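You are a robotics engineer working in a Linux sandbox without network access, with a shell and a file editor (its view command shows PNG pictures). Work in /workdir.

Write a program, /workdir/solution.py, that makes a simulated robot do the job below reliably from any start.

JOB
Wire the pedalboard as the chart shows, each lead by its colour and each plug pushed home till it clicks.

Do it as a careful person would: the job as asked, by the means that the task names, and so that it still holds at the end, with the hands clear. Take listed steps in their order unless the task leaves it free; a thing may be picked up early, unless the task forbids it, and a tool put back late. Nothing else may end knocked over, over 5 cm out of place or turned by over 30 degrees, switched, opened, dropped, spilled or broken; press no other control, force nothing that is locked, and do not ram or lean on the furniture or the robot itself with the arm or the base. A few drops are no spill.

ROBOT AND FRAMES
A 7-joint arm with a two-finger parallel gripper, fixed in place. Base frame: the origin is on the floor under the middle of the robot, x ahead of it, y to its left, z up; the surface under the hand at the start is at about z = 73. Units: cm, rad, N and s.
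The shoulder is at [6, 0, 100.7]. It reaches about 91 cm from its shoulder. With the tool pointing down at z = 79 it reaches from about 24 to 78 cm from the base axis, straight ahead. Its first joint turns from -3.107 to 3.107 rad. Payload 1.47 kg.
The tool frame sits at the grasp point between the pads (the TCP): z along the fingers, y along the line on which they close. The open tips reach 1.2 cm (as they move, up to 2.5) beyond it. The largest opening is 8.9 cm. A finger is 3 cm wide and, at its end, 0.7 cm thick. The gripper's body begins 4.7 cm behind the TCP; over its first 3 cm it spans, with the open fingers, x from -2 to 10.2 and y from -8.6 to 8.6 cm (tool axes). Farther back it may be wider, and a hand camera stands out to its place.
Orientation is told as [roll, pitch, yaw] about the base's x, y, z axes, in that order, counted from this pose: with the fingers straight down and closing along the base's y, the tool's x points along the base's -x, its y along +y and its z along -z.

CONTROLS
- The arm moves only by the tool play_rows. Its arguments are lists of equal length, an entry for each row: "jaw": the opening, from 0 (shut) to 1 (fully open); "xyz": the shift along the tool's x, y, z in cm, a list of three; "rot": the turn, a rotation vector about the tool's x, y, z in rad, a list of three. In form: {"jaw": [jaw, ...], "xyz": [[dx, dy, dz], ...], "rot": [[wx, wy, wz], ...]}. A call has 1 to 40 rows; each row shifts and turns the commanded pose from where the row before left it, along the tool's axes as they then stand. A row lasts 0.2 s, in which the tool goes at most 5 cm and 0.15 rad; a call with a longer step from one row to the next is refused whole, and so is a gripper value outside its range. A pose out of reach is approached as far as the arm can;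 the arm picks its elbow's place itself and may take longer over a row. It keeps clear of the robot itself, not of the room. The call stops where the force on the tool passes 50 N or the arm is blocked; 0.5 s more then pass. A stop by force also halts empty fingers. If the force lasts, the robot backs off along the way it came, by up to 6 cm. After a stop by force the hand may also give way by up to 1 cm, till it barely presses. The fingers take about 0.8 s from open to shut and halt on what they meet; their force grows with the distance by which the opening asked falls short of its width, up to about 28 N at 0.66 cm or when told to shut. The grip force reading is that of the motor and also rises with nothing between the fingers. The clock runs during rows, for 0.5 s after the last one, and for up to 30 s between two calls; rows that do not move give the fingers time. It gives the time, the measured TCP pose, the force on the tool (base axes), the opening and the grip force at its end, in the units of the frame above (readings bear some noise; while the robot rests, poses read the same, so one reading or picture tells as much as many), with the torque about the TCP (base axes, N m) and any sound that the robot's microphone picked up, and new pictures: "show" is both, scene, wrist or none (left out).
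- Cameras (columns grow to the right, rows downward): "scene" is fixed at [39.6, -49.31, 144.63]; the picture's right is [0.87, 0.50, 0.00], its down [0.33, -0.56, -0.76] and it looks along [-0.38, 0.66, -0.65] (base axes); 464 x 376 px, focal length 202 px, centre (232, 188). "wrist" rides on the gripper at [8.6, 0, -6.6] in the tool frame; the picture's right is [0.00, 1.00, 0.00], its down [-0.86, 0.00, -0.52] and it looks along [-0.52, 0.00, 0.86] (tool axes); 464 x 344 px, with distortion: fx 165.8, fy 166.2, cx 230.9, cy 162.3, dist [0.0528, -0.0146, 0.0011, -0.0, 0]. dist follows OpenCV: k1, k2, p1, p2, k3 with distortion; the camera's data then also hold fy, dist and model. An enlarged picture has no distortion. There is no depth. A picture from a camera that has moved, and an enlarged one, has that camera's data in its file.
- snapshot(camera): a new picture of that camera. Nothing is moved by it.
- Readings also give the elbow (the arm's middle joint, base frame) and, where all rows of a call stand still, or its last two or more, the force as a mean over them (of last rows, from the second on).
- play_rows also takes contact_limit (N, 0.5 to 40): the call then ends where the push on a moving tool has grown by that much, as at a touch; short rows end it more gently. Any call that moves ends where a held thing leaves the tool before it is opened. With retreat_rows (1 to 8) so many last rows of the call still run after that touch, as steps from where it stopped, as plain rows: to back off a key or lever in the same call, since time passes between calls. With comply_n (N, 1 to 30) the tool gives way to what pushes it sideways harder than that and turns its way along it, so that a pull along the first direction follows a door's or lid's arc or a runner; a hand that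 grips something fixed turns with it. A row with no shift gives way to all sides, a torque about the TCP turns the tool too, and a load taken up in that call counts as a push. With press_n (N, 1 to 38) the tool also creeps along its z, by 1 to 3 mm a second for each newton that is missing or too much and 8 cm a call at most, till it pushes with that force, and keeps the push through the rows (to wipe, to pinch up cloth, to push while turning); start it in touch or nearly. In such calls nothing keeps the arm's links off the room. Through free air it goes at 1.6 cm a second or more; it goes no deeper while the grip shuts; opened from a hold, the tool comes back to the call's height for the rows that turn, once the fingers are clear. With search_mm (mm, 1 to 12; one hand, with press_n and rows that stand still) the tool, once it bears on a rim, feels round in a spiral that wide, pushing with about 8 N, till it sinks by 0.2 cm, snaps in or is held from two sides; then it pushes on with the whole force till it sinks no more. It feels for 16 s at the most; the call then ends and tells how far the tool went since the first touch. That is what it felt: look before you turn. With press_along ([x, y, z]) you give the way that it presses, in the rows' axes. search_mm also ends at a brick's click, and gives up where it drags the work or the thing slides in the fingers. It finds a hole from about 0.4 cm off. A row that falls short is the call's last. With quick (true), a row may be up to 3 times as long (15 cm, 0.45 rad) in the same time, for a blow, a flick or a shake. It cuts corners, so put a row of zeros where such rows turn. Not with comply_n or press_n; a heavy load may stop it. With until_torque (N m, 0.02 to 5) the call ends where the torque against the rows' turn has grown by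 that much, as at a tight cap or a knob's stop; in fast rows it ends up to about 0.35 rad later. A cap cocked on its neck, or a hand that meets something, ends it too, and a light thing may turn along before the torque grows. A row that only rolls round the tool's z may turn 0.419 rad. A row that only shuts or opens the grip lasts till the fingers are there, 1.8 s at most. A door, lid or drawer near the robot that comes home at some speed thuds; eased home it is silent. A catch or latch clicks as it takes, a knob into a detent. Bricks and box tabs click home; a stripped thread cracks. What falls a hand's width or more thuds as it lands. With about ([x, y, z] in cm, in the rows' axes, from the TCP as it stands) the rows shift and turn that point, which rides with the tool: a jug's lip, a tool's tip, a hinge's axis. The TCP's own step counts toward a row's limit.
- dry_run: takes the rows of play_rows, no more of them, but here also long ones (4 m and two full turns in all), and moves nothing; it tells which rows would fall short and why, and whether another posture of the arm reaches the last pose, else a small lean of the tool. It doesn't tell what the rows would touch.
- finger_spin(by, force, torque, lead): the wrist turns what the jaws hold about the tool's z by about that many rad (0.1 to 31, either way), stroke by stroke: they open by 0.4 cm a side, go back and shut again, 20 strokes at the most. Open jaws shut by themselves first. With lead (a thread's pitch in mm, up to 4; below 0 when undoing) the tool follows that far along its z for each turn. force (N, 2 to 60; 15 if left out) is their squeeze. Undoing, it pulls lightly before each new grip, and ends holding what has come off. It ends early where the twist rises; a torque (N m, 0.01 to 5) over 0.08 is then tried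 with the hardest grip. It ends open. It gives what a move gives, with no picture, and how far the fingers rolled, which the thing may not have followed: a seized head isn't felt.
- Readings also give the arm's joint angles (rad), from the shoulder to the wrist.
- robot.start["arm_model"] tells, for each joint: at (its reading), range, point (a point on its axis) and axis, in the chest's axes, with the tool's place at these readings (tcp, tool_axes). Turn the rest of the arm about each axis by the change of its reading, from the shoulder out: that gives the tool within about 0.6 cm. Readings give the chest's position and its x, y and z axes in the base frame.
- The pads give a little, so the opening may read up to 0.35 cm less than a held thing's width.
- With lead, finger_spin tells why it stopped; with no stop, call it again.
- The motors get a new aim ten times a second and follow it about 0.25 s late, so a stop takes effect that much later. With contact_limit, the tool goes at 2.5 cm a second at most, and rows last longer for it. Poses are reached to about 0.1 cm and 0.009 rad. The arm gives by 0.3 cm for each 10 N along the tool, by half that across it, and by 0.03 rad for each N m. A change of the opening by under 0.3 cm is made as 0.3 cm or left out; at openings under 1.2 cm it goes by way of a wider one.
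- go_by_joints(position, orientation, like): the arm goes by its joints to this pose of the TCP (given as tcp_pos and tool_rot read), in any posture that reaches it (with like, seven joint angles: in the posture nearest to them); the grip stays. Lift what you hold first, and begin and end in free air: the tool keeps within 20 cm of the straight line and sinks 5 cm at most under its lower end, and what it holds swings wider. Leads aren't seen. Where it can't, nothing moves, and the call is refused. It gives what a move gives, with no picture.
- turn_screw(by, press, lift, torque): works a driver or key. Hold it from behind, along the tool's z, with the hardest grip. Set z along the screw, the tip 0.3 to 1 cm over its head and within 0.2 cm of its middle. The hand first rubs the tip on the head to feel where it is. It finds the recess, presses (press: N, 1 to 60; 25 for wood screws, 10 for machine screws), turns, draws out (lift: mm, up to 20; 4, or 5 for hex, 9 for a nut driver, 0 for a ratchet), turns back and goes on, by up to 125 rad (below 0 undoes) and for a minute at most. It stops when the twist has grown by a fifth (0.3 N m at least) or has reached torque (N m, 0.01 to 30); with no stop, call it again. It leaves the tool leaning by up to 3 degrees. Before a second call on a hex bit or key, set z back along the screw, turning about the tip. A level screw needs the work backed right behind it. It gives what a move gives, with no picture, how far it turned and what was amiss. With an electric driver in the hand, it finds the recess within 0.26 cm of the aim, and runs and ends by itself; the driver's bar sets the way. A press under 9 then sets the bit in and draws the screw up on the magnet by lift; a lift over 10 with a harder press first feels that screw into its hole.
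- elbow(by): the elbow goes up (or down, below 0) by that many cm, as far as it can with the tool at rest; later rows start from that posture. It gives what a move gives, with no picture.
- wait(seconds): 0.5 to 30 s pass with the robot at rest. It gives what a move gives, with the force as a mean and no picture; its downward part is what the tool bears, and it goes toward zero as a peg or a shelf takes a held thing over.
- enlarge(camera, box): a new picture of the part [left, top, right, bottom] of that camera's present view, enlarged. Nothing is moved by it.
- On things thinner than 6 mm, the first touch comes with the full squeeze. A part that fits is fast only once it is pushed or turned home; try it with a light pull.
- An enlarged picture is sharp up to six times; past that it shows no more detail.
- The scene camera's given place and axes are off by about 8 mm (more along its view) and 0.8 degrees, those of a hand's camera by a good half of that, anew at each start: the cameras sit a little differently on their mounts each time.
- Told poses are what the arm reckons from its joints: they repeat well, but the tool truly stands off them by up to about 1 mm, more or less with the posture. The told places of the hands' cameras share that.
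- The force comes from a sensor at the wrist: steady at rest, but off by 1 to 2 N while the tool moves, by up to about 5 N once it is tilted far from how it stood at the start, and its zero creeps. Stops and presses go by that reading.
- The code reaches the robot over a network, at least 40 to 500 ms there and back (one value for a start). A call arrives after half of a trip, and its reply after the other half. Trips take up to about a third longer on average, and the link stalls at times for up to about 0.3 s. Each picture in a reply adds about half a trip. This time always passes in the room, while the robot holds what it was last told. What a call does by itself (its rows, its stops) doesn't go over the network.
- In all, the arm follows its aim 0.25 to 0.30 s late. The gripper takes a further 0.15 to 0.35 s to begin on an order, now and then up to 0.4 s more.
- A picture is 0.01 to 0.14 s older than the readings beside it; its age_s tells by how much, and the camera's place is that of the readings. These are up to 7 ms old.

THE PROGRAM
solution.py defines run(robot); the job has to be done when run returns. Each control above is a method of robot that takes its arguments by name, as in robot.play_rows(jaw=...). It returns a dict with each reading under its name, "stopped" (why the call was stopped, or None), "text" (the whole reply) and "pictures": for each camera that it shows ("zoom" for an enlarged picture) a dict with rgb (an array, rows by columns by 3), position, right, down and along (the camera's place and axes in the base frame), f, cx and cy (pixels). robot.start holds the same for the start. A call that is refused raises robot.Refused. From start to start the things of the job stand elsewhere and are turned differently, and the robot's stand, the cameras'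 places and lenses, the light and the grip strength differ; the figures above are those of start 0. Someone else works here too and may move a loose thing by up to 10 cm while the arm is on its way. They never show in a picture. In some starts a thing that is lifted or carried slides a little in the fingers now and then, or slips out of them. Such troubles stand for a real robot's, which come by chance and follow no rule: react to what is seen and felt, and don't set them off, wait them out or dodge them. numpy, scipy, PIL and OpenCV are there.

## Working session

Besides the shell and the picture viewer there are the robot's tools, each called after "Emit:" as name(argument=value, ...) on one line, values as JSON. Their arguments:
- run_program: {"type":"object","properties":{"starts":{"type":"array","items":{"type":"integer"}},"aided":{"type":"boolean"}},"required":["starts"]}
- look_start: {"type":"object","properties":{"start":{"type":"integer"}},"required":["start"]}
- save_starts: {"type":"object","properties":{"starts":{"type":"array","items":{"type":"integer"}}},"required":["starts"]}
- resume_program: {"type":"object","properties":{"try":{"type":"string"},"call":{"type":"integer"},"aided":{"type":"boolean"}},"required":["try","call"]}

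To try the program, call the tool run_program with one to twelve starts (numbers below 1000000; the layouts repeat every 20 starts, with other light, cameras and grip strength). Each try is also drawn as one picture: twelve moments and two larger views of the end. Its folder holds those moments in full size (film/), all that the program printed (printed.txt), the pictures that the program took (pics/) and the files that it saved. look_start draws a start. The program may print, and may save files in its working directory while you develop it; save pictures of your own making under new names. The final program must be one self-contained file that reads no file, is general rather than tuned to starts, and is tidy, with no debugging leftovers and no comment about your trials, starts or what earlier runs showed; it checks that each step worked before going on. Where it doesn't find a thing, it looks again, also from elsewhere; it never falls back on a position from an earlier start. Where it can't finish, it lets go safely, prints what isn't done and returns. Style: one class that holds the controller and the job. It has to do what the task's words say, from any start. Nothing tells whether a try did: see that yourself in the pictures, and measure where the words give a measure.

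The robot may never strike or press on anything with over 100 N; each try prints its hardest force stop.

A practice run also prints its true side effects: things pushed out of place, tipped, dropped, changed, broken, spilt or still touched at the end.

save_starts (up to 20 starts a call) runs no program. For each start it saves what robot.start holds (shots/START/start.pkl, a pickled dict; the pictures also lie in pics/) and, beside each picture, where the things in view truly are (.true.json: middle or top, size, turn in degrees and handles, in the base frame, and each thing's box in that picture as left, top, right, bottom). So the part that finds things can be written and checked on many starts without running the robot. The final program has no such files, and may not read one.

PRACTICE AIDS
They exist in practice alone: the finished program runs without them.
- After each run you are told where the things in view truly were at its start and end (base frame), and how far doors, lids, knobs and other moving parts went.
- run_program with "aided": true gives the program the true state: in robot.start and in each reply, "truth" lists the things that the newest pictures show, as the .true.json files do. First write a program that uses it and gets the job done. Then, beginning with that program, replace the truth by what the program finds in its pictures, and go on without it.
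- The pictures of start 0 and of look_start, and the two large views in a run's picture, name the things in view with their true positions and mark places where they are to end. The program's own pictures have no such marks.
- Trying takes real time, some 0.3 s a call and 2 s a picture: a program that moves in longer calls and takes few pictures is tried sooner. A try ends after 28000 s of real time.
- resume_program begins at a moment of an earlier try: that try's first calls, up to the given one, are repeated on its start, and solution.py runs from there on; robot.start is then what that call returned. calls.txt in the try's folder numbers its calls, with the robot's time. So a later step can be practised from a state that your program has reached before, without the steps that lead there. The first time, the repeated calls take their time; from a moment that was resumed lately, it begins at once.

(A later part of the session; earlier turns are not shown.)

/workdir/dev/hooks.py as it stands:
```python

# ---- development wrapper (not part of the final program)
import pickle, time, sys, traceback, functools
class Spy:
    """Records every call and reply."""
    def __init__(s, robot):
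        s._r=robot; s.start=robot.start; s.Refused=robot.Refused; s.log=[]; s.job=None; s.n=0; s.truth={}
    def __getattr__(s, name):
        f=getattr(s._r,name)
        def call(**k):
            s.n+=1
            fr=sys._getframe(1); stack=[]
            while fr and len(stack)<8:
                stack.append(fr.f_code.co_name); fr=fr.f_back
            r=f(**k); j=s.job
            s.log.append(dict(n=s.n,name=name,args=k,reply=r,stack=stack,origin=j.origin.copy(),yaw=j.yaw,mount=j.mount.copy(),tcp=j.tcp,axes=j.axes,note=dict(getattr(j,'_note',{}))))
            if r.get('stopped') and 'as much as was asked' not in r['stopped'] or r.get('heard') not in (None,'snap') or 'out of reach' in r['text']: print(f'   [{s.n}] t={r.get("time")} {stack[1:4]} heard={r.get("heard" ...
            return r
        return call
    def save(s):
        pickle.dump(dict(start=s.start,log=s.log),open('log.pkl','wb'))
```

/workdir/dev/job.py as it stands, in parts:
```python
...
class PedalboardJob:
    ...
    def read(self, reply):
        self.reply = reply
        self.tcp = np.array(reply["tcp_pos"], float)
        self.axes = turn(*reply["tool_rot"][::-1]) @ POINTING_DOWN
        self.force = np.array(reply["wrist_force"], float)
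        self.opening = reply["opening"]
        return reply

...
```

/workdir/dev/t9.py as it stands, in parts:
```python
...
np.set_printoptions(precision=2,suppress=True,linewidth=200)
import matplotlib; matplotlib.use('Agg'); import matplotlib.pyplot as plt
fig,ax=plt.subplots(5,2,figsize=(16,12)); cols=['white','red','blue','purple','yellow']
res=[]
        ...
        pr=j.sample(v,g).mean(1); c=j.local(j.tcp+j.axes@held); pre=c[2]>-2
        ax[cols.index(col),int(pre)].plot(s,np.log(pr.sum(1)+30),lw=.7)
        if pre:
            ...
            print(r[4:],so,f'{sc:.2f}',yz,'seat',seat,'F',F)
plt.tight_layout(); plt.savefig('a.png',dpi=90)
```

View /workdir/dev/a.png

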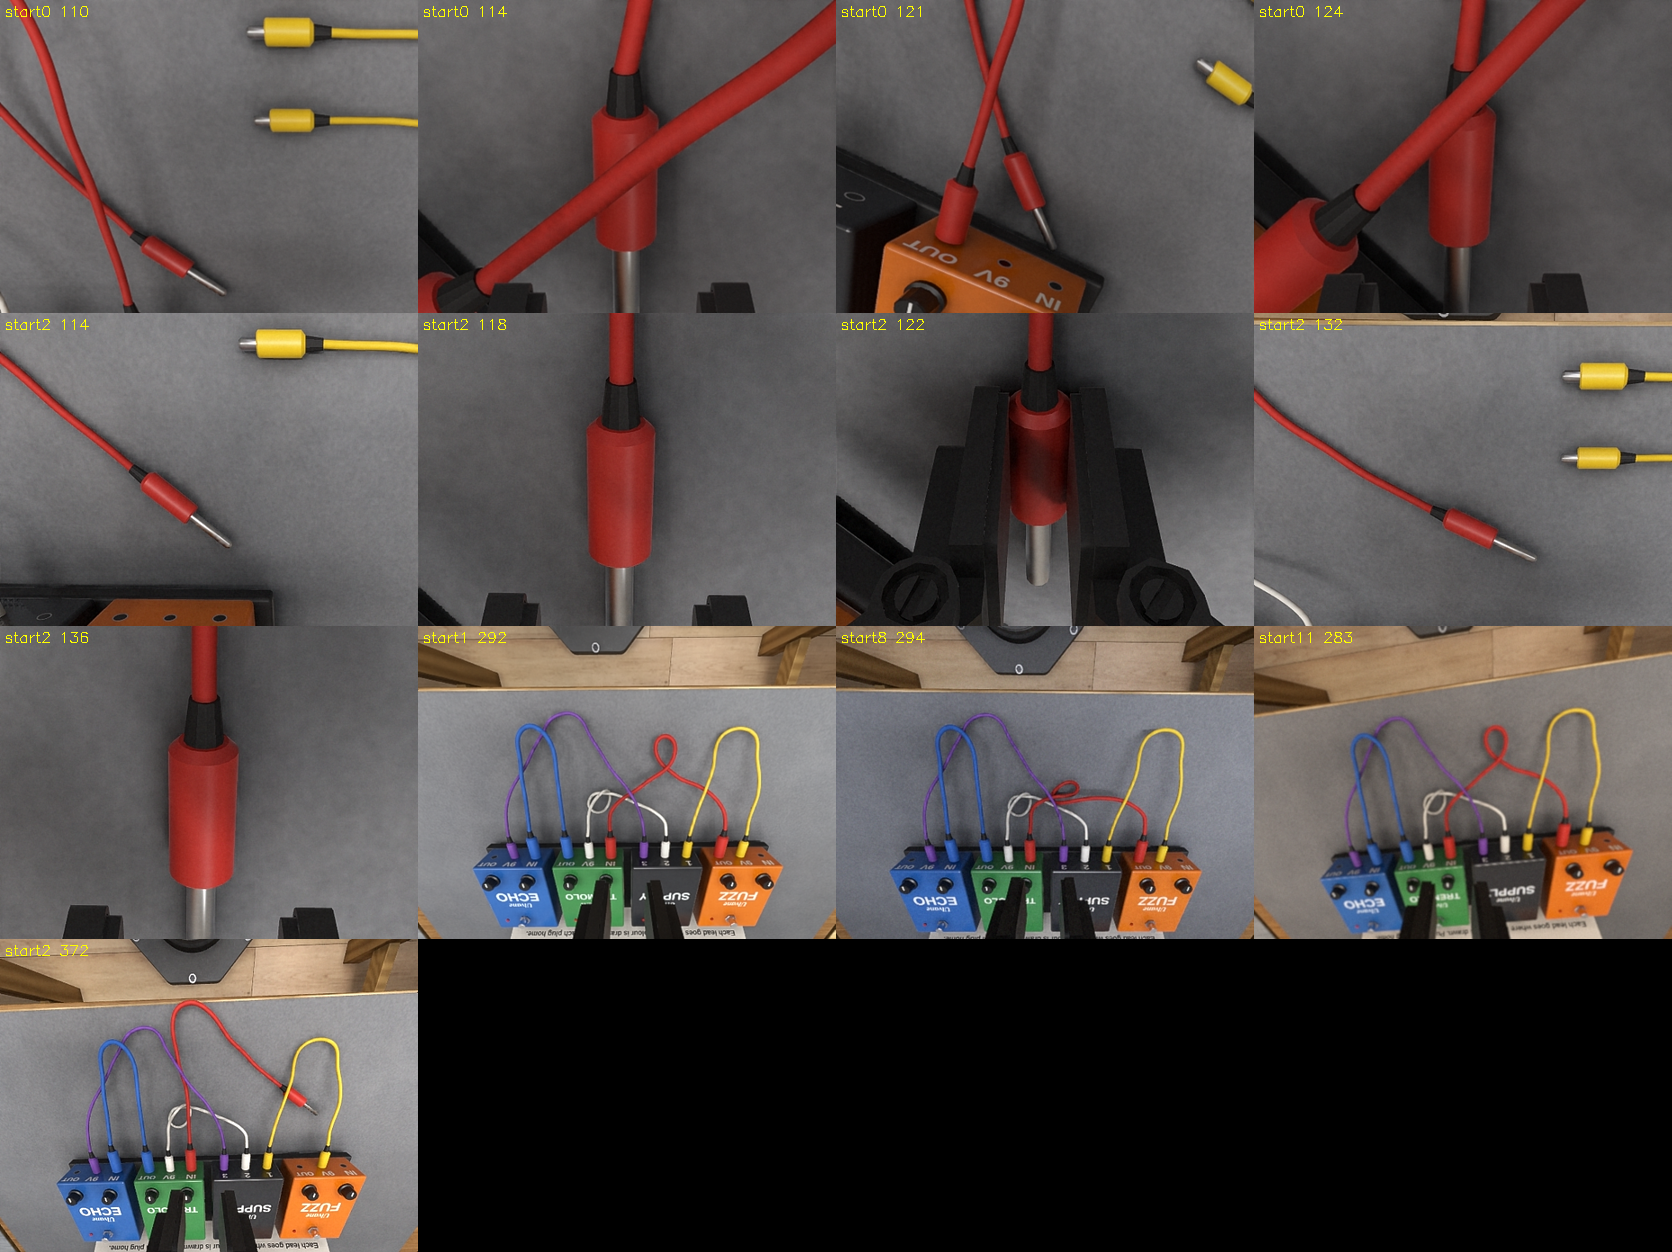

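```bash
cd /workdir/dev; python3 - <<'E'
s=open('t9.py').read()
s=s.replace("import matplotlib; matplotlib.use('Agg'); import matplotlib.pyplot as plt\n","")
s=s.replace("fig,ax=plt.subplots(5,2,figsize=(16,12)); ","im=np.full((900,1300,3),255,np.uint8); ")
s=s.replace("ax[cols.index(col),int(pre)].plot(s,np.log(pr.sum(1)+30),lw=.7)","""X=(s+3.2)*100+650*pre; Y=cols.index(col)*180+175-(np.log(pr.sum(1)+30)-3.6)*60
        cv2.polylines(im,[np.c_[X,Y].astype(np.int32)],False,tuple(int(x) for x in np.random.randint(0,200,3)),1)
        for q in (-k.length/2,k.length/2): cv2.line(im,(int((q+3.2)*100+650*pre),cols.index(col)*180),(int((q+3.2)*100+650*pre),cols.index(col)*180+180),(0,0,255),1)""")
s=s.replace("plt.tight_layout(); plt.savefig('a.png',dpi=90)","cv2.imwrite('a.png',im)")
open('t9.py','w').write(s)
E
python3 t9.py 010_start{0,1,2,7,8,11} | cut -c1-90
```

```text
start0 4 0.89 [0.04 0.02] seat [-0.06  0.06  0.03] F [-10.11   0.52   4.3 ]
start0 7 0.85 [0.03 0.05] seat [-0.01  0.06 -0.02] F [-9.54  2.64  3.3 ]
start0 2 0.62 [ 0.01 -0.02] seat [0.04 0.07 0.03] F [-8.2   1.01  2.9 ]
start0 8 0.22 [ 0.35 -0.66] seat [ 0.06  0.06 -0.01] F [-7.91  2.14  3.3 ]
start0 9 0.20 [-0.53 -0.53] seat [ 0.22  0.03 -0.02] F [-9.33  2.57  2.8 ]
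start0 10 0.81 [0.02 0.1 ] seat [0.02 0.03 0.01] F [-13.21   4.07   5.3 ]
start0 5 0.88 [0.01 0.06] seat [-0.01  0.03 -0.02] F [-8.27  0.52  2.9 ]
start0 3 0.86 [0.   0.07] seat [0.14 0.05 0.01] F [-12.51   0.39   5.2 ]
start0 1 0.71 [-0.    0.08] seat [-0.02  0.06  0.02] F [-9.33  0.87  4.1 ]
start1 4 0.73 [ 0.04 -0.03] seat [0.06 0.03 0.  ] F [-9.54 -1.93  3.2 ]
start1 7 0.86 [0.04 0.02] seat [ 0.15  0.07 -0.01] F [-10.96   1.04   4.3 ]
start1 2 0.22 [ 0.66 -0.44] seat [0.19 0.06 0.  ] F [-9.26  0.9   2.5 ]
start1 6 0.28 [-0.55 -0.52] seat [ 0.14  0.07 -0.03] F [-10.04   1.25   2.4 ]
start1 8 0.23 [-0.56 -0.53] seat [ 0.03  0.04 -0.03] F [-8.49  1.96  3.2 ]
start1 9 0.21 [ 0.51 -0.53] seat [ 0.24  0.07 -0.03] F [-8.63  0.97  0.  ]
start1 10 0.87 [0.01 0.08] seat [0.2  0.04 0.04] F [-10.68   0.76   3.8 ]
start1 5 0.87 [0.   0.02] seat [ 0.16  0.04 -0.04] F [-11.6   -0.73   4.1 ]
start1 1 0.89 [0.04 0.03] seat [0.21 0.08 0.03] F [-9.47 -1.86  3.8 ]
start1 3 0.88 [0.02 0.03] seat [0.27 0.05 0.04] F [-9.47 -0.87  2.8 ]
start2 4 0.86 [ 0.01 -0.01] seat [0.04 0.09 0.01] F [-10.89   0.26   6.5 ]
start2 7 0.81 [0.03 0.01] seat [0.06 0.07 0.02] F [-13.49   1.07   6.6 ]
start2 6 0.78 [-0.01  0.01] seat [0.22 0.07 0.03] F [-8.33  1.51  4.3 ]
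start2 8 0.71 [ 0.02 -0.05] seat [ 0.04  0.06 -0.02] F [-11.2    4.15   2.9 ]
start2 9 0.29 [-0.02 -0.07] seat [ 0.06  0.03 -0.01] F [-8.26  1.29  3.7 ]
start2 10 0.84 [0.02 0.06] seat [0.01 0.07 0.05] F [-13.08   0.07   6.8 ]
start2 5 0.81 [0.01 0.03] seat [ 0.04  0.08 -0.06] F [-9.4   0.74  4.  ]
start2 1 0.86 [-0.02  0.08] seat [0.29 0.08 0.03] F [-12.4   -2.34   5.9 ]
start2 3 0.84 [-0.01  0.06] seat [0.26 0.09 0.02] F [-13.24  -1.06   6.1 ]
start7 4 0.84 [ 0.01 -0.02] seat [ 0.01  0.06 -0.  ] F [-10.68  -0.22   3.1 ]
start7 7 0.81 [0.01 0.02] seat [0.03 0.08 0.04] F [-9.48  0.13  5.1 ]
start7 2 0.90 [-0.01  0.04] seat [0.11 0.06 0.04] F [-8.27 -0.64  3.  ]
start7 8 0.86 [0.01 0.05] seat [0.07 0.09 0.  ] F [-8.42  3.03  2.6 ]
start7 9 0.23 [ 0.35 -0.67] seat [ 0.06  0.07 -0.01] F [-8.13  1.34  2.3 ]
start7 10 0.86 [0.02 0.05] seat [0.02 0.08 0.03] F [-8.2   1.27  2.6 ]
start7 5 0.89 [-0.    0.05] seat [ 0.06  0.06 -0.05] F [-8.34  0.28  1.4 ]
start7 1 0.90 [-0.01  0.04] seat [0.21 0.07 0.05] F [-11.95  -3.19   3.4 ]
start7 3 0.85 [-0.03  0.11] seat [0.28 0.07 0.05] F [-9.62 -1.99  3.1 ]
start8 4 0.86 [ 0. -0.] seat [0.17 0.01 0.06] F [-11.1    0.09   5.  ]
start8 7 0.84 [0.04 0.02] seat [0.25 0.01 0.01] F [-10.1    1.79   6.1 ]
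start8 2 0.38 [ 0.01 -0.08] seat [ 0.19  0.04 -0.04] F [-9.9  -1.91  4.5 ]
start8 6 0.79 [ 0.05 -0.02] seat [0.01 0.02 0.03] F [-8.3 -0.2  4.3]
start8 8 0.41 [ 0.02 -0.05] seat [ 0.04 -0.01 -0.02] F [-8.   2.5  3.6]
start8 9 0.19 [ 0.41 -0.67] seat [ 0.09  0.05 -0.05] F [-8.1 -1.2  1.7]
start8 10 0.83 [0.02 0.05] seat [0.19 0.   0.02] F [-9.   0.5  4.3]
start8 5 0.80 [0.04 0.05] seat [ 0.16  0.01 -0.02] F [-10.9    0.49   4.3 ]
start8 1 0.83 [0.02 0.05] seat [ 0.27  0.04 -0.04] F [-13.2   -1.81   4.1 ]
start8 3 0.84 [0.02 0.04] seat [0.25 0.03 0.04] F [-10.8   -0.71   6.2 ]
start11 4 0.92 [0.02 0.02] seat [-0.03  0.09  0.05] F [-8.2  -0.43  3.2 ]
start11 7 0.85 [0.01 0.07] seat [0.04 0.08 0.04] F [-8.91  1.27  5.4 ]
start11 2 0.21 [-0.55 -0.46] seat [-0.01  0.1   0.  ] F [-8.27 -0.36  3.4 ]
start11 6 0.23 [-0.62 -0.41] seat [-0.    0.09 -0.  ] F [-8.06  1.55  3.4 ]
start11 8 0.28 [-0.61 -0.43] seat [0.01 0.05 0.01] F [-8.2   1.97  3.6 ]
start11 9 0.25 [-0.57 -0.45] seat [ 0.03  0.07 -0.04] F [-8.2  0.7  0.8]
start11 10 0.90 [-0.01  0.11] seat [ 0.02  0.05 -0.01] F [-8.13  1.76  3.3 ]
start11 5 0.91 [0.02 0.07] seat [-0.05  0.08  0.01] F [-8.13 -0.5   3.5 ]
start11 1 0.87 [0.   0.07] seat [0.21 0.1  0.02] F [-8.84 -1.21  4.1 ]
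start11 3 0.92 [-0.    0.09] seat [0.14 0.09 0.02] F [-10.96  -0.79   5.2 ]
```

View /workdir/dev/a.png

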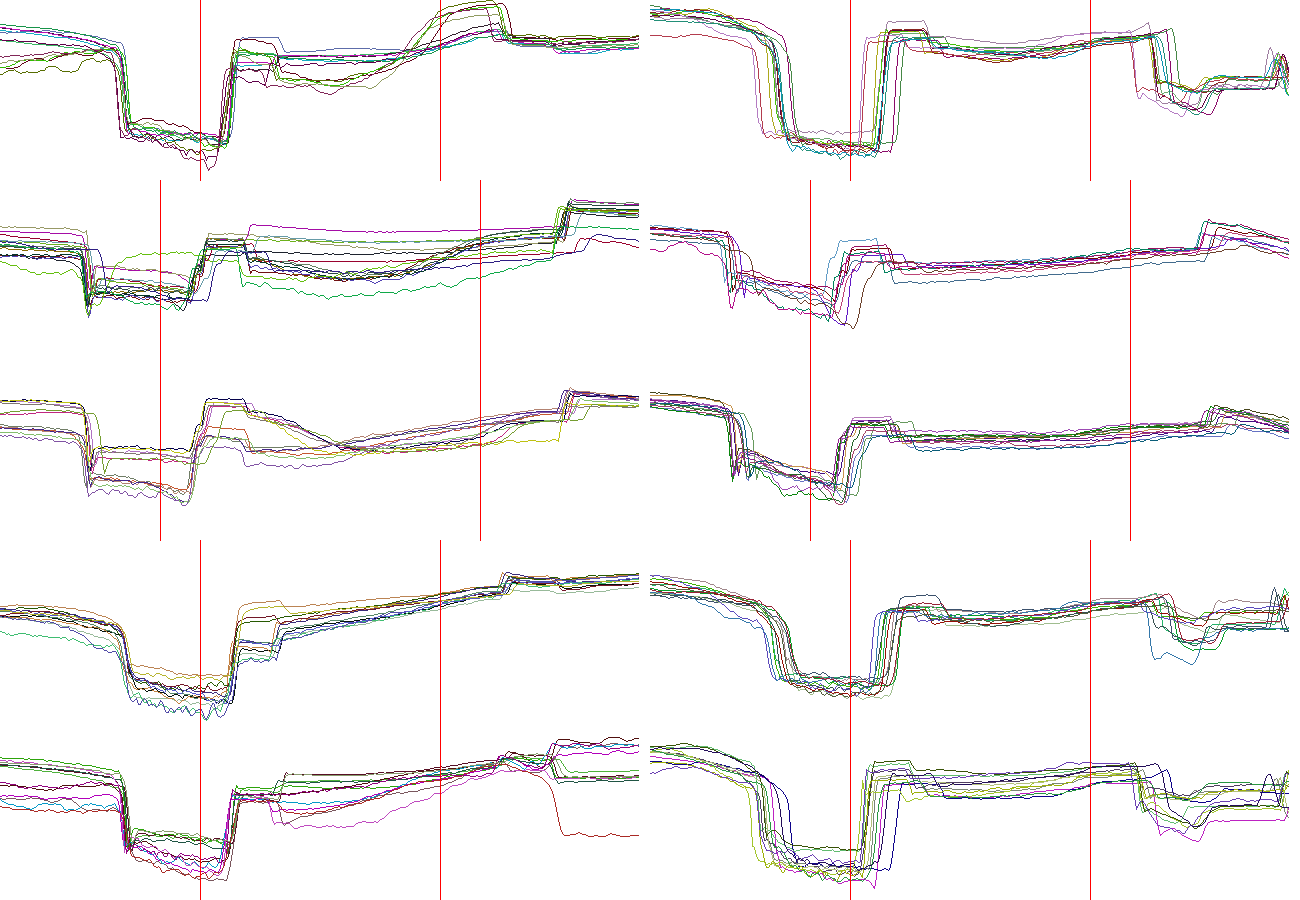

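```bash
cd /workdir/dev && wc -l job.py hooks.py exp2.py && cat job.py
```

```text
  780 job.py
   21 hooks.py
   44 exp2.py
  845 total
"""Wire the pedalboard as its chart shows. Units are cm, rad and N."""
from types import SimpleNamespace as Record

import cv2
import numpy as np
from scipy.ndimage import map_coordinates
from scipy.optimize import least_squares, minimize
from scipy.spatial.transform import Rotation

# The board's frame: origin in the middle of the row of sockets, x into the boxes, y to the left, z up.
BOXES = ("orange", "black", "green", "blue")
BOX_Y = (15.9, 5.3, -5.3, -15.9)
SOCKETS = np.array([[0.0, y + dy, 0.0] for y in BOX_Y for dy in (3.0, 0.0, -3.0)])
TAKES_JACK = [box != "black" and i != 1 for box in BOXES for i in range(3)]
MAT_Z, BOX_TOP, KNOB_TOP = -4.8, 2.6, 4.1
USUAL_SOCKET_HEIGHT = 78.8
BOARD_SECTION = [(0.0, z) for z in np.linspace(MAT_Z, BOX_TOP, 9)] + [(x, KNOB_TOP) for x in np.arange(1.1, 13.0, 1.5)]
BOARD_POINTS = np.array([[x, y, z] for x, z in BOARD_SECTION for y in np.arange(-21.5, 21.6, 0.5)])
CHART_FOOT, CHART_SLOPE = np.array([13.6, 0.0, MAT_Z]), np.array([0.583, 0.0, 0.813])

# The plugs: the pin's length, and the length and radius of the coloured body behind it.
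JACK = Record(pin=3.0, length=3.2, radius=0.67)
POWER = Record(pin=0.95, length=2.4, radius=0.55)
BOOT, STEM_RADIUS = 0.85, 0.33

# Hue, its tolerance and the least saturation.
BOX_HUES = {"orange": (21, 9, 0.62), "green": (135, 30, 0.35), "blue": (218, 16, 0.5)}
LEAD_HUES = {"red": (2, 11, 0.4), "yellow": (54, 14, 0.38), "blue": (217, 16, 0.33), "purple": (273, 20, 0.27)}

FULL_OPENING = 8.88
FINGERTIPS = 2.5
GRIP_SETBACK = 1.8
SHOULDER = np.array([6.0, 0.0, 100.7])
OUT_OF_REACH = "out of reach"
CAMERA = np.array([8.6, 0.0, -6.6])
POINTING_DOWN = np.diag([-1.0, 1.0, -1.0])
UP = np.array([0.0, 0.0, 1.0])


class Trouble(Exception):
    """A step did not work."""


def turn(yaw=0.0, pitch=0.0, roll=0.0):
    return Rotation.from_euler("xyz", [roll, pitch, yaw]).as_matrix()


def wrap(angle):
    return (angle + np.pi) % (2 * np.pi) - np.pi


def ramp(value, middle, width):
    """A soft step from 0 to 1."""
    return np.clip((value - middle) / width + 0.5, 0.0, 1.0).astype(np.float32)


def hue_map(rgb, hue, tolerance, saturation):
    """How well each pixel has a colour, from 0 to 1."""
    hsv = cv2.cvtColor(np.asarray(rgb, np.float32) / 255, cv2.COLOR_RGB2HSV)
    off = np.abs((hsv[..., 0] - hue + 180) % 360 - 180)
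    return ramp(-off, -tolerance, 6) * ramp(hsv[..., 1], saturation, 0.15) * ramp(hsv[..., 2], 0.08, 0.08)


def plane(origin, across, down, columns, rows):
    """The points of a grid in space, as rows by columns by 3."""
    return origin + columns[None, :, None] * np.asarray(across) + rows[:, None, None] * np.asarray(down)


def heading_of(vector):
    return np.arctan2(vector[1], vector[0])


def apart(plug, other):
    return np.linalg.norm(plug.centre[:2] - other.centre[:2])


def axis_of(plug):
    return turn(plug.heading, plug.pitch)[:, 0]


def gap_to_hand(points, opening):
    """How far points in the tool's frame lie outside the gripper."""
    x, y, height = points[:, 0], np.abs(points[:, 1]), -points[:, 2]
    outer = np.interp(height, [-FINGERTIPS, -0.7, 1.67, 2.9, 4.0, 4.7],
                      [opening / 2 + 0.7, opening / 2 + 1.3, 2.8, 4.0, 6.0, 6.5])
    to_fingers = np.max([np.abs(x) - 1.6, (y - outer) * np.where(height > 1.67, 0.6, 1.0), opening / 2 - y,
                         -FINGERTIPS - height], 0)
    return np.minimum(to_fingers, np.max([-2.2 - x, x - 11.0, y - 6.5, 4.4 - height], 0))


def peak(score):
    """The highest value of a map and its (column, row), to a fraction of a cell."""
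    row, column = np.unravel_index(np.argmax(score), score.shape)
    place = np.array([column, row], float)
    for axis, line, at in ((0, score[row], column), (1, score[:, column], row)):
        if 0 < at < len(line) - 1:
            a, b, c = line[at - 1:at + 2]
            place[axis] += 0.5 * (a - c) / min(a - 2 * b + c, -1e-9)
    return float(score[row, column]), place


class PedalboardJob:
    """The controller and the job."""

    def __init__(self, robot):
        self.robot = robot
        self.mount = np.zeros(6)
        self.origin, self.yaw = np.zeros(3), 0.0
        self.jaw = 1.0
        self.grey = np.full(3, 120.0)
        self.leads = []
        self.held = None
        self.read(robot.start)
        self.aim, self.aim_axes = self.tcp, self.axes

    # ------------------------------------------------------------------ frames

    def place(self, point):
        """From the board's frame to the base frame."""
        return self.origin + np.asarray(point, float) @ turn(self.yaw).T

    def local(self, point):
        """From the base frame to the board's frame."""
        return (np.asarray(point, float) - self.origin) @ turn(self.yaw)

    def facing(self, heading=0.0, pitch=0.0, roll=0.0):
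        """The tool's axes, with the camera behind the fingers and the heading counted from the board's x."""
        return turn(self.yaw + heading, pitch, roll) @ POINTING_DOWN

    # ------------------------------------------------------------------ moving

    def read(self, reply):
        self.reply = reply
        self.tcp = np.array(reply["tcp_pos"], float)
        self.axes = turn(*reply["tool_rot"][::-1]) @ POINTING_DOWN
        self.force = np.array(reply["wrist_force"], float)
        self.opening = reply["opening"]
        return reply

    def rows(self, poses, step, swing):
        """Rows that lead through some poses in straight lines, from the pose last asked for."""
        rows, at, axes = [], self.aim, self.aim_axes
        for position, goal in poses:
            spin = Rotation.from_matrix(axes.T @ goal).as_rotvec()
            count = int(max(1, np.ceil(np.linalg.norm(position - at) / step), np.ceil(np.linalg.norm(spin) / swing)))
            shift = (position - at) / count
            for _ in range(count):
                rows.append(((axes.T @ shift).tolist(), (spin / count).tolist()))
                axes = axes @ Rotation.from_rotvec(spin / count).as_matrix()
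            at, axes = position, goal
        return rows

    def arguments(self, rows):
        return dict(jaw=[self.jaw] * len(rows), xyz=[row[0] for row in rows], rot=[row[1] for row in rows])

    def follow(self, poses, step=3.0, swing=0.13, **options):
        """Go through some poses; tells why the arm stopped early, or None."""
        rows = self.rows(poses, step, swing)
        for first in range(0, len(rows), 40):
            reply = self.read(self.robot.play_rows(**self.arguments(rows[first:first + 40]), **options))
            if reply["stopped"] or OUT_OF_REACH in reply["text"]:
                self.aim, self.aim_axes = self.tcp, self.axes
                return reply["stopped"] or OUT_OF_REACH
        self.aim, self.aim_axes = poses[-1]
        return None

    def go(self, position, axes=None, **options):
        return self.follow([(np.asarray(position, float), self.aim_axes if axes is None else axes)], **options)

    def can_follow(self, poses):
        self._dry = self.robot.dry_run(**self.arguments(self.rows(poses, 8.0, 0.3)))
        return "short" not in self._dry["text"]

    def open_to(self, width):
        self.jaw = width / FULL_OPENING
        self.go(self.aim)

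    def bearing(self, position):
        """The direction from the shoulder to a place, counted from the board's x."""
        return wrap(heading_of(position - SHOULDER) - self.yaw)

    def travel(self, position, heading, side, pitch=0.0, roll=0.0):
        """With an empty hand, go high over the work to a pose.

        The hand faces the board near either end of its last joint's range; side, 1 or -1, tells which end.
        """
        safe = self.origin[2] + 14.0
        if self.tcp[2] < safe - 0.5:
            self.go([*self.aim[:2], safe])
        above = np.array([*position[:2], max(position[2], safe)])
        wrist, joints = side * np.pi + self.bearing(above) - heading, self.reply["joint angles"]
        if abs(joints[6] - wrist) > 2.4 or abs(joints[2]) > 0.7:
            self.wind_wrist(above, np.clip(wrist, -2.7, 2.7))
        axes = self.facing(heading, pitch, roll)
        stopped = self.follow([(above, axes), (position, axes)], step=4.0)
        if stopped and stopped != OUT_OF_REACH:
            raise Trouble(f"the arm was stopped on its way ({stopped})")

    def wind_wrist(self, near, angle):
        """Go by the joints to an easy posture near a place, with the elbow up and the last joint at an angle."""
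        azimuth = heading_of(near - SHOULDER)
        distance = np.clip(np.linalg.norm((near - SHOULDER)[:2]), 36.0, 55.0)
        position = np.array([*(SHOULDER + distance * turn(azimuth)[:, 0])[:2], near[2]])
        yaw = float(wrap(azimuth - angle - np.pi))
        try:
            self.read(self.robot.go_by_joints(position=position.tolist(), orientation=[0.0, 0.0, yaw],
                                              like=[float(azimuth), -0.1, 0.0, 2.1, 0.0, 1.1, float(angle)]))
        except self.robot.Refused as refusal:
            raise Trouble(f"the wrist could not be wound round ({refusal})")
        self.aim, self.aim_axes = position, turn(yaw) @ POINTING_DOWN
        if self.reply["stopped"]:
            self.aim, self.aim_axes = self.tcp, self.axes

    def put_camera(self, point, heading=0.0, pitch=0.0, roll=0.0, slack=0.3):
        """Bring the hand's camera to a point of the board's frame. The heading may give way by the slack."""
        side = 1 if self.reply["joint angles"][6] > 0 else -1
        position = self.place(point) - self.facing(heading, pitch, roll) @ CAMERA
        excess = side * (self.bearing(position) - heading) + 0.2
        if excess > slack:
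            side = -side
        heading += side * max(side * (self.bearing(position) - heading) + 0.2, 0.0)
        self.travel(self.place(point) - self.facing(heading, pitch, roll) @ CAMERA, heading, side, pitch, roll)

    # ------------------------------------------------------------------ seeing

    def view(self, picture, on_hand=True):
        u, _, vt = np.linalg.svd(np.array([picture["right"], picture["down"], picture["along"]]).T)
        return Record(rgb=picture["rgb"], position=np.array(picture["position"], float), axes=u @ vt,
                      focal=np.array([picture["f"], picture.get("fy", picture["f"])]),
                      centre=np.array([picture["cx"], picture["cy"]]), dist=picture.get("dist"),
                      tcp=self.tcp, tool=self.axes if on_hand else None)

    def camera(self, view, mount=None):
        """The place and axes of a view's camera, set right for how it sits on the hand."""
        if view.tool is None:
            return view.position, view.axes
        mount = self.mount if mount is None else mount
        return view.position + view.tool @ mount[:3], view.axes @ Rotation.from_rotvec(mount[3:]).as_matrix()

    def project(self, view, points, mount=None):
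        position, axes = self.camera(view, mount)
        seen = (points - position) @ axes
        xy = seen[..., :2] / np.maximum(seen[..., 2:], 1e-3)
        if view.dist is not None:
            k1, k2, p1, p2, k3 = view.dist
            x, y = np.clip(xy[..., :1], -2, 2), np.clip(xy[..., 1:], -2, 2)
            r2 = np.minimum(x * x + y * y, 3.5)
            skew = np.concatenate([2 * p1 * x * y + p2 * (r2 + 2 * x * x), p1 * (r2 + 2 * y * y) + 2 * p2 * x * y], -1)
            xy = xy * (1 + r2 * (k1 + r2 * (k2 + r2 * k3))) + skew
        return xy * view.focal + view.centre

    def sample(self, view, points, image=None):
        """What a view shows at a grid of points; zero outside the picture."""
        pixels = np.clip(self.project(view, points), -99, 9999).astype(np.float32)
        image = view.rgb if image is None else image
        return cv2.remap(image.astype(np.float32), pixels[..., 0], pixels[..., 1], cv2.INTER_LINEAR)

    def shows(self, view, points, margin=0):
        pixels = self.project(view, points)
        return np.all((pixels >= margin) & (pixels <= np.array(view.rgb.shape[1::-1]) - 1 - margin), axis=-1)

    def snapshot(self, camera="wrist"):
        return self.view(self.robot.snapshot(camera=camera)["pictures"][camera], camera == "wrist")

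    def enlarge(self, points, margin=8):
        """An enlarged picture from the hand's camera of the part that holds these points."""
        start = self.robot.start
        lens = self.view(start["pictures"]["wrist"])
        carried = self.axes @ (turn(*start["tool_rot"][::-1]) @ POINTING_DOWN).T
        lens.position, lens.axes = self.tcp + carried @ (lens.position - start["tcp_pos"]), carried @ lens.axes
        pixels, size = self.project(lens, np.asarray(points)), np.array(lens.rgb.shape[1::-1])
        low, high = np.clip(pixels.min(0) - margin, 0, size), np.clip(pixels.max(0) + margin, 0, size)
        half = np.maximum((high - low) / 2, size / 11)
        middle = np.clip((low + high) / 2, half, size - half)
        box = [int(round(edge)) for edge in (*(middle - half), *(middle + half))]
        return self.view(self.robot.enlarge(camera="wrist", box=box)["pictures"]["zoom"])

    # ------------------------------------------------------------------ the board

    def guess_board(self, views):
        """Take a rough pose of the board from the tops of its coloured boxes; tells whether they were seen."""
        span = np.arange(-110.0, 111.0)
        floor = plane(UP * (USUAL_SOCKET_HEIGHT + BOX_TOP), [1, 0, 0], [0, 1, 0], span, span)
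        found = {name: sum(self.sample(view, floor, hue_map(view.rgb, *hue)) for view in views) / len(views)
                 for name, hue in BOX_HUES.items()}
        near = plane(np.zeros(3), [1, 0, 0], [0, 1, 0], span[82:-82], span[82:-82])
        yaws, scores = np.radians(np.arange(0, 360, 4)), []
        for yaw in yaws:
            x, y, _ = np.moveaxis(near @ turn(yaw), -1, 0)
            roots = []
            for name, seen in found.items():
                beyond = np.maximum(np.abs(x - 6.0) - 6.0, np.abs(y - BOX_Y[BOXES.index(name)]) - 4.7)
                top, rim = beyond < 0, (beyond >= 0) & (beyond < 3)
                fit = cv2.filter2D(seen, -1, (top / top.sum() - 0.7 * rim / rim.sum()).astype(np.float32))
                roots.append(np.sqrt(np.maximum(fit, 0)))
            faces_robot = (floor @ turn(yaw))[..., 0] > np.maximum(0.5 * np.hypot(*floor.T[:2]).T, 30)
            scores.append(np.mean(roots, 0) ** 2 * faces_robot)
        k, row, column = np.unravel_index(np.argmax(scores), np.shape(scores))
        self.origin, self.yaw = np.array([span[column], span[row], USUAL_SOCKET_HEIGHT]), wrap(yaws[k])
        return scores[k][row, column] > 0.15

    def ring_maps(self, view, radii, half_width=22.0, half_height=1.7, middle=0.0, cell=0.04):
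        """How much each point of the boxes' front looks like a socket's ring, for each of some radii."""
        columns, rows = np.arange(-half_width, half_width, cell) + middle, np.arange(-half_height, half_height, cell)
< truncated lines 310-511 >
        for sign in (1, -1):
            end_on_show = sign * (axis @ to_eye) > kind.length / 2
            radius = STEM_RADIUS if end_on_show else kind.radius - 0.09
            angles = np.linspace(-0.22, 0.22, 7)[:, None] / radius
            points += [sign * kind.length / 2 * axis + radius * (np.sin(angles) * side + np.cos(angles) * np.cross(side, axis)),
                       np.linspace(-0.38, 0.4, 9)[:, None] * kind.length * axis + sign * kind.radius * side]
            outward += [sign * axis] * 7 + [sign * side] * 9
        points, outward = np.concatenate(points), np.array(outward)
        steps = np.array([-0.22, -0.13, -0.05, 0.05, 0.13, 0.22])
        pixels = self.project(view, centre + points + steps[:, None, None] * outward)
        seen = map_coordinates(view.maps[colour], [pixels[..., 1], pixels[..., 0]], order=1)
        return seen[:3].mean() - seen[3:].mean()

    def fit_plug(self, plug, views, flat):
        """Fit a plug's pose to some views; if flat, as lying on the mat. Gives the fitted plug with its score."""
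        kind = plug.lead.kind

        def posed(x):
            z, pitch = (MAT_Z + kind.radius, 0.0) if flat else x[3:]
            return Record(lead=plug.lead, centre=np.array([x[0], x[1], z]), heading=wrap(x[2]), pitch=pitch)

        def misfit(x):
            trial = posed(x)
            centre, axis = self.place(trial.centre), turn(self.yaw + trial.heading, trial.pitch)[:, 0]
            return -np.mean([self.outline_match(view, kind, plug.lead.colour, centre, axis) for view in views])

        x = np.array([*plug.centre[:2], plug.heading, plug.centre[2], plug.pitch])[:3 if flat else 5]
        for size in (1.0, 0.4):
            simplex = np.vstack([x, x + size * np.diag([0.2, 0.2, 0.12, 0.25, 0.15][:len(x)])])
            fit = minimize(misfit, x, method="Nelder-Mead", options=dict(initial_simplex=simplex, xatol=3e-3, fatol=1e-3))
            x = fit.x
        fitted = posed(x)
        fitted.score = -fit.fun
        return fitted

    def look_down(self, eye, middle, reach):
        """A painted view of the mat around a point, with the camera at another."""
        self.put_camera(eye, slack=0.6)
        corners = [[x, middle[1] + y, MAT_Z] for x in (max(middle[0] - reach, -23), middle[0] + min(reach, 12))
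                   for y in (-reach, reach)]
        return self.paint(self.enlarge(self.place(corners), margin=0))

    def note_plugs(self, view, middle, reach):
        """Bring the list of loose plugs up to date with what a view shows near a point."""
        for lead in self.leads:
            if lead.free:
                seen = self.spot_plugs(view, lead, middle, reach + 2.0)
                elsewhere = [plug for plug in lead.loose if all(apart(plug, other) > 1.5 for other in seen)
                             and (np.abs(plug.centre - middle)[:2].max() > reach - 2.0
                                  or not self.shows(view, self.place(plug.centre), 20))]
                lead.loose = (seen + elsewhere)[:len(lead.free)]

    def survey(self, eye_x=-16.0):
        """Look over the whole mat for loose plugs."""
        for y in (-24.0, 0.0, 24.0) if self.local(self.tcp)[1] < 0 else (24.0, 0.0, -24.0):
            middle = np.array([-8.0, y, MAT_Z])
            self.note_plugs(self.look_down([eye_x, 0.85 * y, 21.0], middle, 17.0), middle, 17.0)

    # ------------------------------------------------------------------ taking a plug

    def obstacles(self, plug):
        """Points round a plug that the hand has to miss, each with the room that it needs."""
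        points, room = [BOARD_POINTS], [np.full(len(BOARD_POINTS), 0.15)]
        for lead in self.leads:
            kind = lead.kind
            for socket in lead.plugged:
                points.append(SOCKETS[socket] - np.linspace(0, kind.length + BOOT, 9)[:, None] * [1, 0, 0])
                room.append(np.r_[[kind.radius] * 7, 0.3, 0.3])
            for other in lead.loose:
                if lead is not plug.lead or apart(plug, other) > 1.0:
                    along = np.linspace(-kind.length / 2 - BOOT, kind.length / 2 + kind.pin, 9)
                    points.append(other.centre + along[:, None] * axis_of(other))
                    room.append(np.full(9, kind.radius))
        return np.concatenate(points), np.concatenate(room)

    def plan_grip(self, plug):
        """The most upright grip on a plug that leaves the hand room, in the board's frame."""
        kind, (points, room), grips = plug.lead.kind, self.obstacles(plug), []
        opening = 2 * kind.radius + 0.8
        for roll in (0.0, 0.06, -0.06, 0.12, -0.12, 0.17, -0.17, 0.22, -0.22):
            axes = turn(plug.heading, plug.pitch, roll) @ POINTING_DOWN
            off_mat = plug.centre[2] - MAT_Z - 1.5 * abs(np.sin(plug.pitch))
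            overlap = min(off_mat - 0.1 - (kind.radius + 1.0) * abs(np.sin(roll)), kind.radius + 0.1)
            position = plug.centre - axes @ [kind.length / 2 - GRIP_SETBACK, 0.0, FINGERTIPS - overlap]
            gap = np.min(gap_to_hand((points - position) @ axes, opening) - room)
            grips.append(Record(position=position, axes=axes, roll=roll, opening=opening, gap=gap,
                                cost=abs(roll) + 2 * max(0.1 - gap, 0)))
        return min(grips, key=lambda grip: grip.cost)

    def hover(self, plug, socket):
        """Stand over a plug, ready to take it, with the wrist wound to suit its socket if there is a choice."""
        grip = self.plan_grip(plug)
        position = self.place(grip.position - 6.0 * grip.axes[:, 2])
        askew = plug.heading - self.bearing(position)
        side = np.sign(askew) if abs(askew) > 0.2 else -1 if self.bearing(self.place(SOCKETS[socket])) > 0 else 1
        self.jaw = grip.opening / FULL_OPENING
        self.travel(position, plug.heading, side, plug.pitch, grip.roll)

    def close_look(self, plug, socket):
        """Measure a plug's pose from two sides; the hand ends over it."""
        lead = plug.lead
        eye = plug.centre + [-5.0, -5.0 if plug.centre[1] > 20 else 5.0 * np.sign(plug.centre[1] or 1), 0.0]
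        first = self.look_down([*eye[:2], 17.0], plug.centre, 9.0)
        self.note_plugs(first, plug.centre, 9.0)
        plug = min(lead.loose, key=lambda other: apart(plug, other), default=None)
        if plug is None or plug.view is not first:
            raise Trouble("the plug is not where it was")
        plug = self.fit_plug(plug, [first], flat=True)
        self.hover(plug, socket)
        around = plug.centre + np.array([[x, y, 0.0] for x in (-3.5, 3.5) for y in (-3.5, 3.5)]) @ turn(plug.heading).T
        second = self.paint(self.enlarge(self.place(around), margin=0))
        flat, free = (self.fit_plug(plug, [first, second], flat) for flat in (True, False))
        self._fits = flat, free
        off_mat = free.centre[2] > flat.centre[2] + 0.3 or abs(free.pitch) > 0.12
        plug = free if off_mat and free.score > flat.score + 0.08 else flat
        if plug.score < 0.55:
            raise Trouble("the plug is not where it was")
        return plug

    def take(self, plug):
        """Grip a plug that the hand stands over."""
        grip, kind = self.plan_grip(plug), plug.lead.kind
        position, axes = self.place(grip.position), turn(self.yaw) @ grip.axes
        self.go(position - 4.0 * axes[:, 2], axes)
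        self.go(position, axes, step=0.4, contact_limit=5.0)
        if np.linalg.norm(position - self.tcp) > 0.25:
            raise Trouble("something is in the way of the fingers")
        self.open_to(0.0)
        if abs(self.opening - 2 * kind.radius) > 0.25:
            raise Trouble("the fingers did not close on the plug")
        self.held = Record(kind=kind, colour=plug.lead.colour, heading=plug.heading,
                           centre=(self.place(plug.centre) - self.tcp) @ self.axes * [1, 0, 1])
        plug.lead.loose = [other for other in plug.lead.loose if apart(plug, other) > 1.0]

    # ------------------------------------------------------------------ carrying a plug

    def holding(self, centre, heading=0.0):
        """The hand's pose that puts the held plug, level, at a point of the board's frame."""
        axes = self.facing(heading)
        return self.place(centre) - axes @ self.held.centre, axes

    def way_over(self, centre, heading, height):
        """Poses that lift the held plug clear of the plugged ones and bring it over a place, at a height."""
        held, forward = self.held, turn(self.yaw)[:, 0]
        tip = self.local(self.aim + self.aim_axes @ (held.centre - [held.kind.length / 2 + held.kind.pin, 0, 0]))
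        raised = self.aim - self.aim_axes[:, 2] * (0.8 if tip[2] < -2 else 0.0)
        back = raised + forward * (min(-4.5 - tip[0], 0.0) if abs(tip[1]) < 23 and tip[2] < -2 else 0.0)
        over, _ = self.holding([*centre[:2], height], heading)
        lifted = np.array([*(back - self.aim_axes[:, 2])[:2], over[2]])
        return [(place, self.aim_axes) for place in (raised, back, lifted)] + [
            (lifted + part * (over - lifted), self.facing(held.heading + part * (heading - held.heading)))
            for part in (0.25, 0.5, 0.75, 1.0)]

    def move_held(self, poses, heading, **options):
        stopped = self.follow(poses, **options)
        self.held.heading = heading + wrap(heading_of(-self.aim_axes[:, 0]) - self.yaw - heading)
        if self.opening < self.held.kind.radius:
            self.held = None
            raise Trouble("the plug slipped out of the fingers")
        if stopped:
            raise Trouble(f"the plug was held up on its way ({stopped})")

    def set_down(self, lead, near):
        """Lay the held plug on the mat near a point, turned so that the wrist can take it wound either way."""
        kind = self.held.kind
        centre = np.array([np.clip(near[0], -14.0, -7.5 - kind.pin), near[1], MAT_Z + kind.radius])
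        heading = self.bearing(self.place(centre))
        heading -= 0.1 * np.sign(self.reply["joint angles"][6])
        low = self.local(self.tcp)[2] < 0 and np.linalg.norm(self.local(self.tcp) - centre) < 8
        self.move_held(self.way_over(centre, heading, -2.5 if low else 3.0), heading, step=1.5)
        self.go(*self.holding(centre + 0.03 * UP, heading), step=0.4, contact_limit=4.0)
        self.let_go()
        lead.loose.append(Record(lead=lead, centre=centre, heading=heading, pitch=0.0, view=None))

    def look_in_hand(self):
        points = [self.tcp + self.axes @ (self.held.centre + [x, y, 0.0]) for x in (-7.0, 3.5) for y in (-2, 2)]
        return self.enlarge(points, margin=0)

    # ------------------------------------------------------------------ plugging in

    def push_home(self, socket):
        """Push the held plug straight into its socket; tells whether it clicked."""
        kind, forward = self.held.kind, turn(self.yaw)[:, 0]
        home, axes = self.holding(SOCKETS[socket] - [kind.length / 2, 0.0, 0.0])
        shift = np.zeros(3)
        for gap in (0.8, 0.3):
            lag = self.aim - self.tcp
            shift = 0.5 * (shift + lag - (lag @ forward) * forward)
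            self.go(home + shift - (kind.pin + gap) * forward, axes, step=0.3)
        rest, depth = self.force, -kind.pin + 0.2
        while depth < 1.2:
            depth += 0.6 if depth < -0.5 else 0.25
            self.go(home + shift + depth * forward, step=0.2)
            push = (rest - self.force) @ forward
            self._push = depth, (self.tcp - home) @ turn(self.yaw), (self.force - rest) @ turn(self.yaw)
            if self.reply.get("heard"):
                return True
            if push > 24:
                break
        self.go(home - (kind.pin + 1.4) * forward, axes, step=0.5)
        return False

    def let_go(self):
        """Take any push off, open the fingers and rise."""
        self.go(self.tcp)
        self.open_to(2 * self.held.kind.radius + 0.8)
        self.held = None
        back = self.aim + 0.2 * self.aim_axes[:, 0]
        self.follow([(back, self.aim_axes), (back + 6.0 * UP, self.aim_axes)], step=1.5)

    def choose(self, lead):
        """The plug to take next and its socket, so that the lead's ends don't cross."""
        options = []
        for plug in lead.loose:
            others = [other for other in lead.loose if other is not plug]
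            on_left = bool(others) and np.cross(axis_of(plug), plug.centre - others[0].centre)[2] > 0
            socket = min(lead.free) if on_left else max(lead.free)
            cost = np.linalg.norm(plug.centre - SOCKETS[socket]) + 100 * self.plan_grip(plug).cost
            options.append((cost, plug, socket))
        return min(options, key=lambda option: option[0])[1:]

    def plug_in(self, lead):
        """Try to bring one plug of a lead home."""
        if not lead.loose:
            self.survey()
        if not lead.loose:
            raise Trouble("no loose plug was found")
        guess, socket = self.choose(lead)
        plug = self.close_look(guess, socket)
        self.take(plug)
        self.look_in_hand()
        kind = lead.kind
        ready = SOCKETS[socket] - [kind.length / 2 + kind.pin + 1.4, 0.0, 0.0]
        way = self.way_over(ready - [2.6, 0.0, 0.0], 0.0, 3.0) + [self.holding(ready + 3.0 * UP)]
        if not self.can_follow(way + [self.holding(ready), self.holding(SOCKETS[socket])]):
            return self.set_down(lead, plug.centre)
        self.move_held(way, 0.0, step=1.5, swing=0.12)
        self.move_held([self.holding(ready)], 0.0, step=0.5, contact_limit=8.0)
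        self.look_in_hand()
        if not self.push_home(socket):
            raise Trouble("the plug did not click")
        self.let_go()
        lead.free.remove(socket)
        lead.plugged.append(socket)

    def recover(self, lead):
        """After a step has failed: lay down what is held, or else open the fingers, and rise."""
        if self.held:
            try:
                return self.set_down(lead, self.local(self.tcp))
            except Trouble:
                self.held = None
        self.open_to(max(self.opening, 2.0))
        self.go(self.aim - 5.0 * self.aim_axes[:, 2], step=1.5)

    def turn_of(self, lead):
        """Soft leads that lie where the stiff ones will arch go first, the other soft ones last."""
        aside = np.mean([abs(plug.centre[1]) for plug in lead.loose] or [40.0])
        return 1 if lead.kind is JACK else 0 if aside < 13 else 2, aside

    def run(self):
        self.find_board()
        self.read_chart()
        self.survey()
        for lead in sorted(self.leads, key=self.turn_of):
            for _ in range(7):
                try:
                    if lead.free:
                        self.plug_in(lead)
                except Trouble as trouble:
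                    print(f"{lead.colour} lead: {trouble}")
                    self.recover(lead)
        self.put_camera([-16.0, 0.0, 25.0])
        self.enlarge(self.place([[x, y, MAT_Z] for x in (-20, 2) for y in (-22, 22)]))
```

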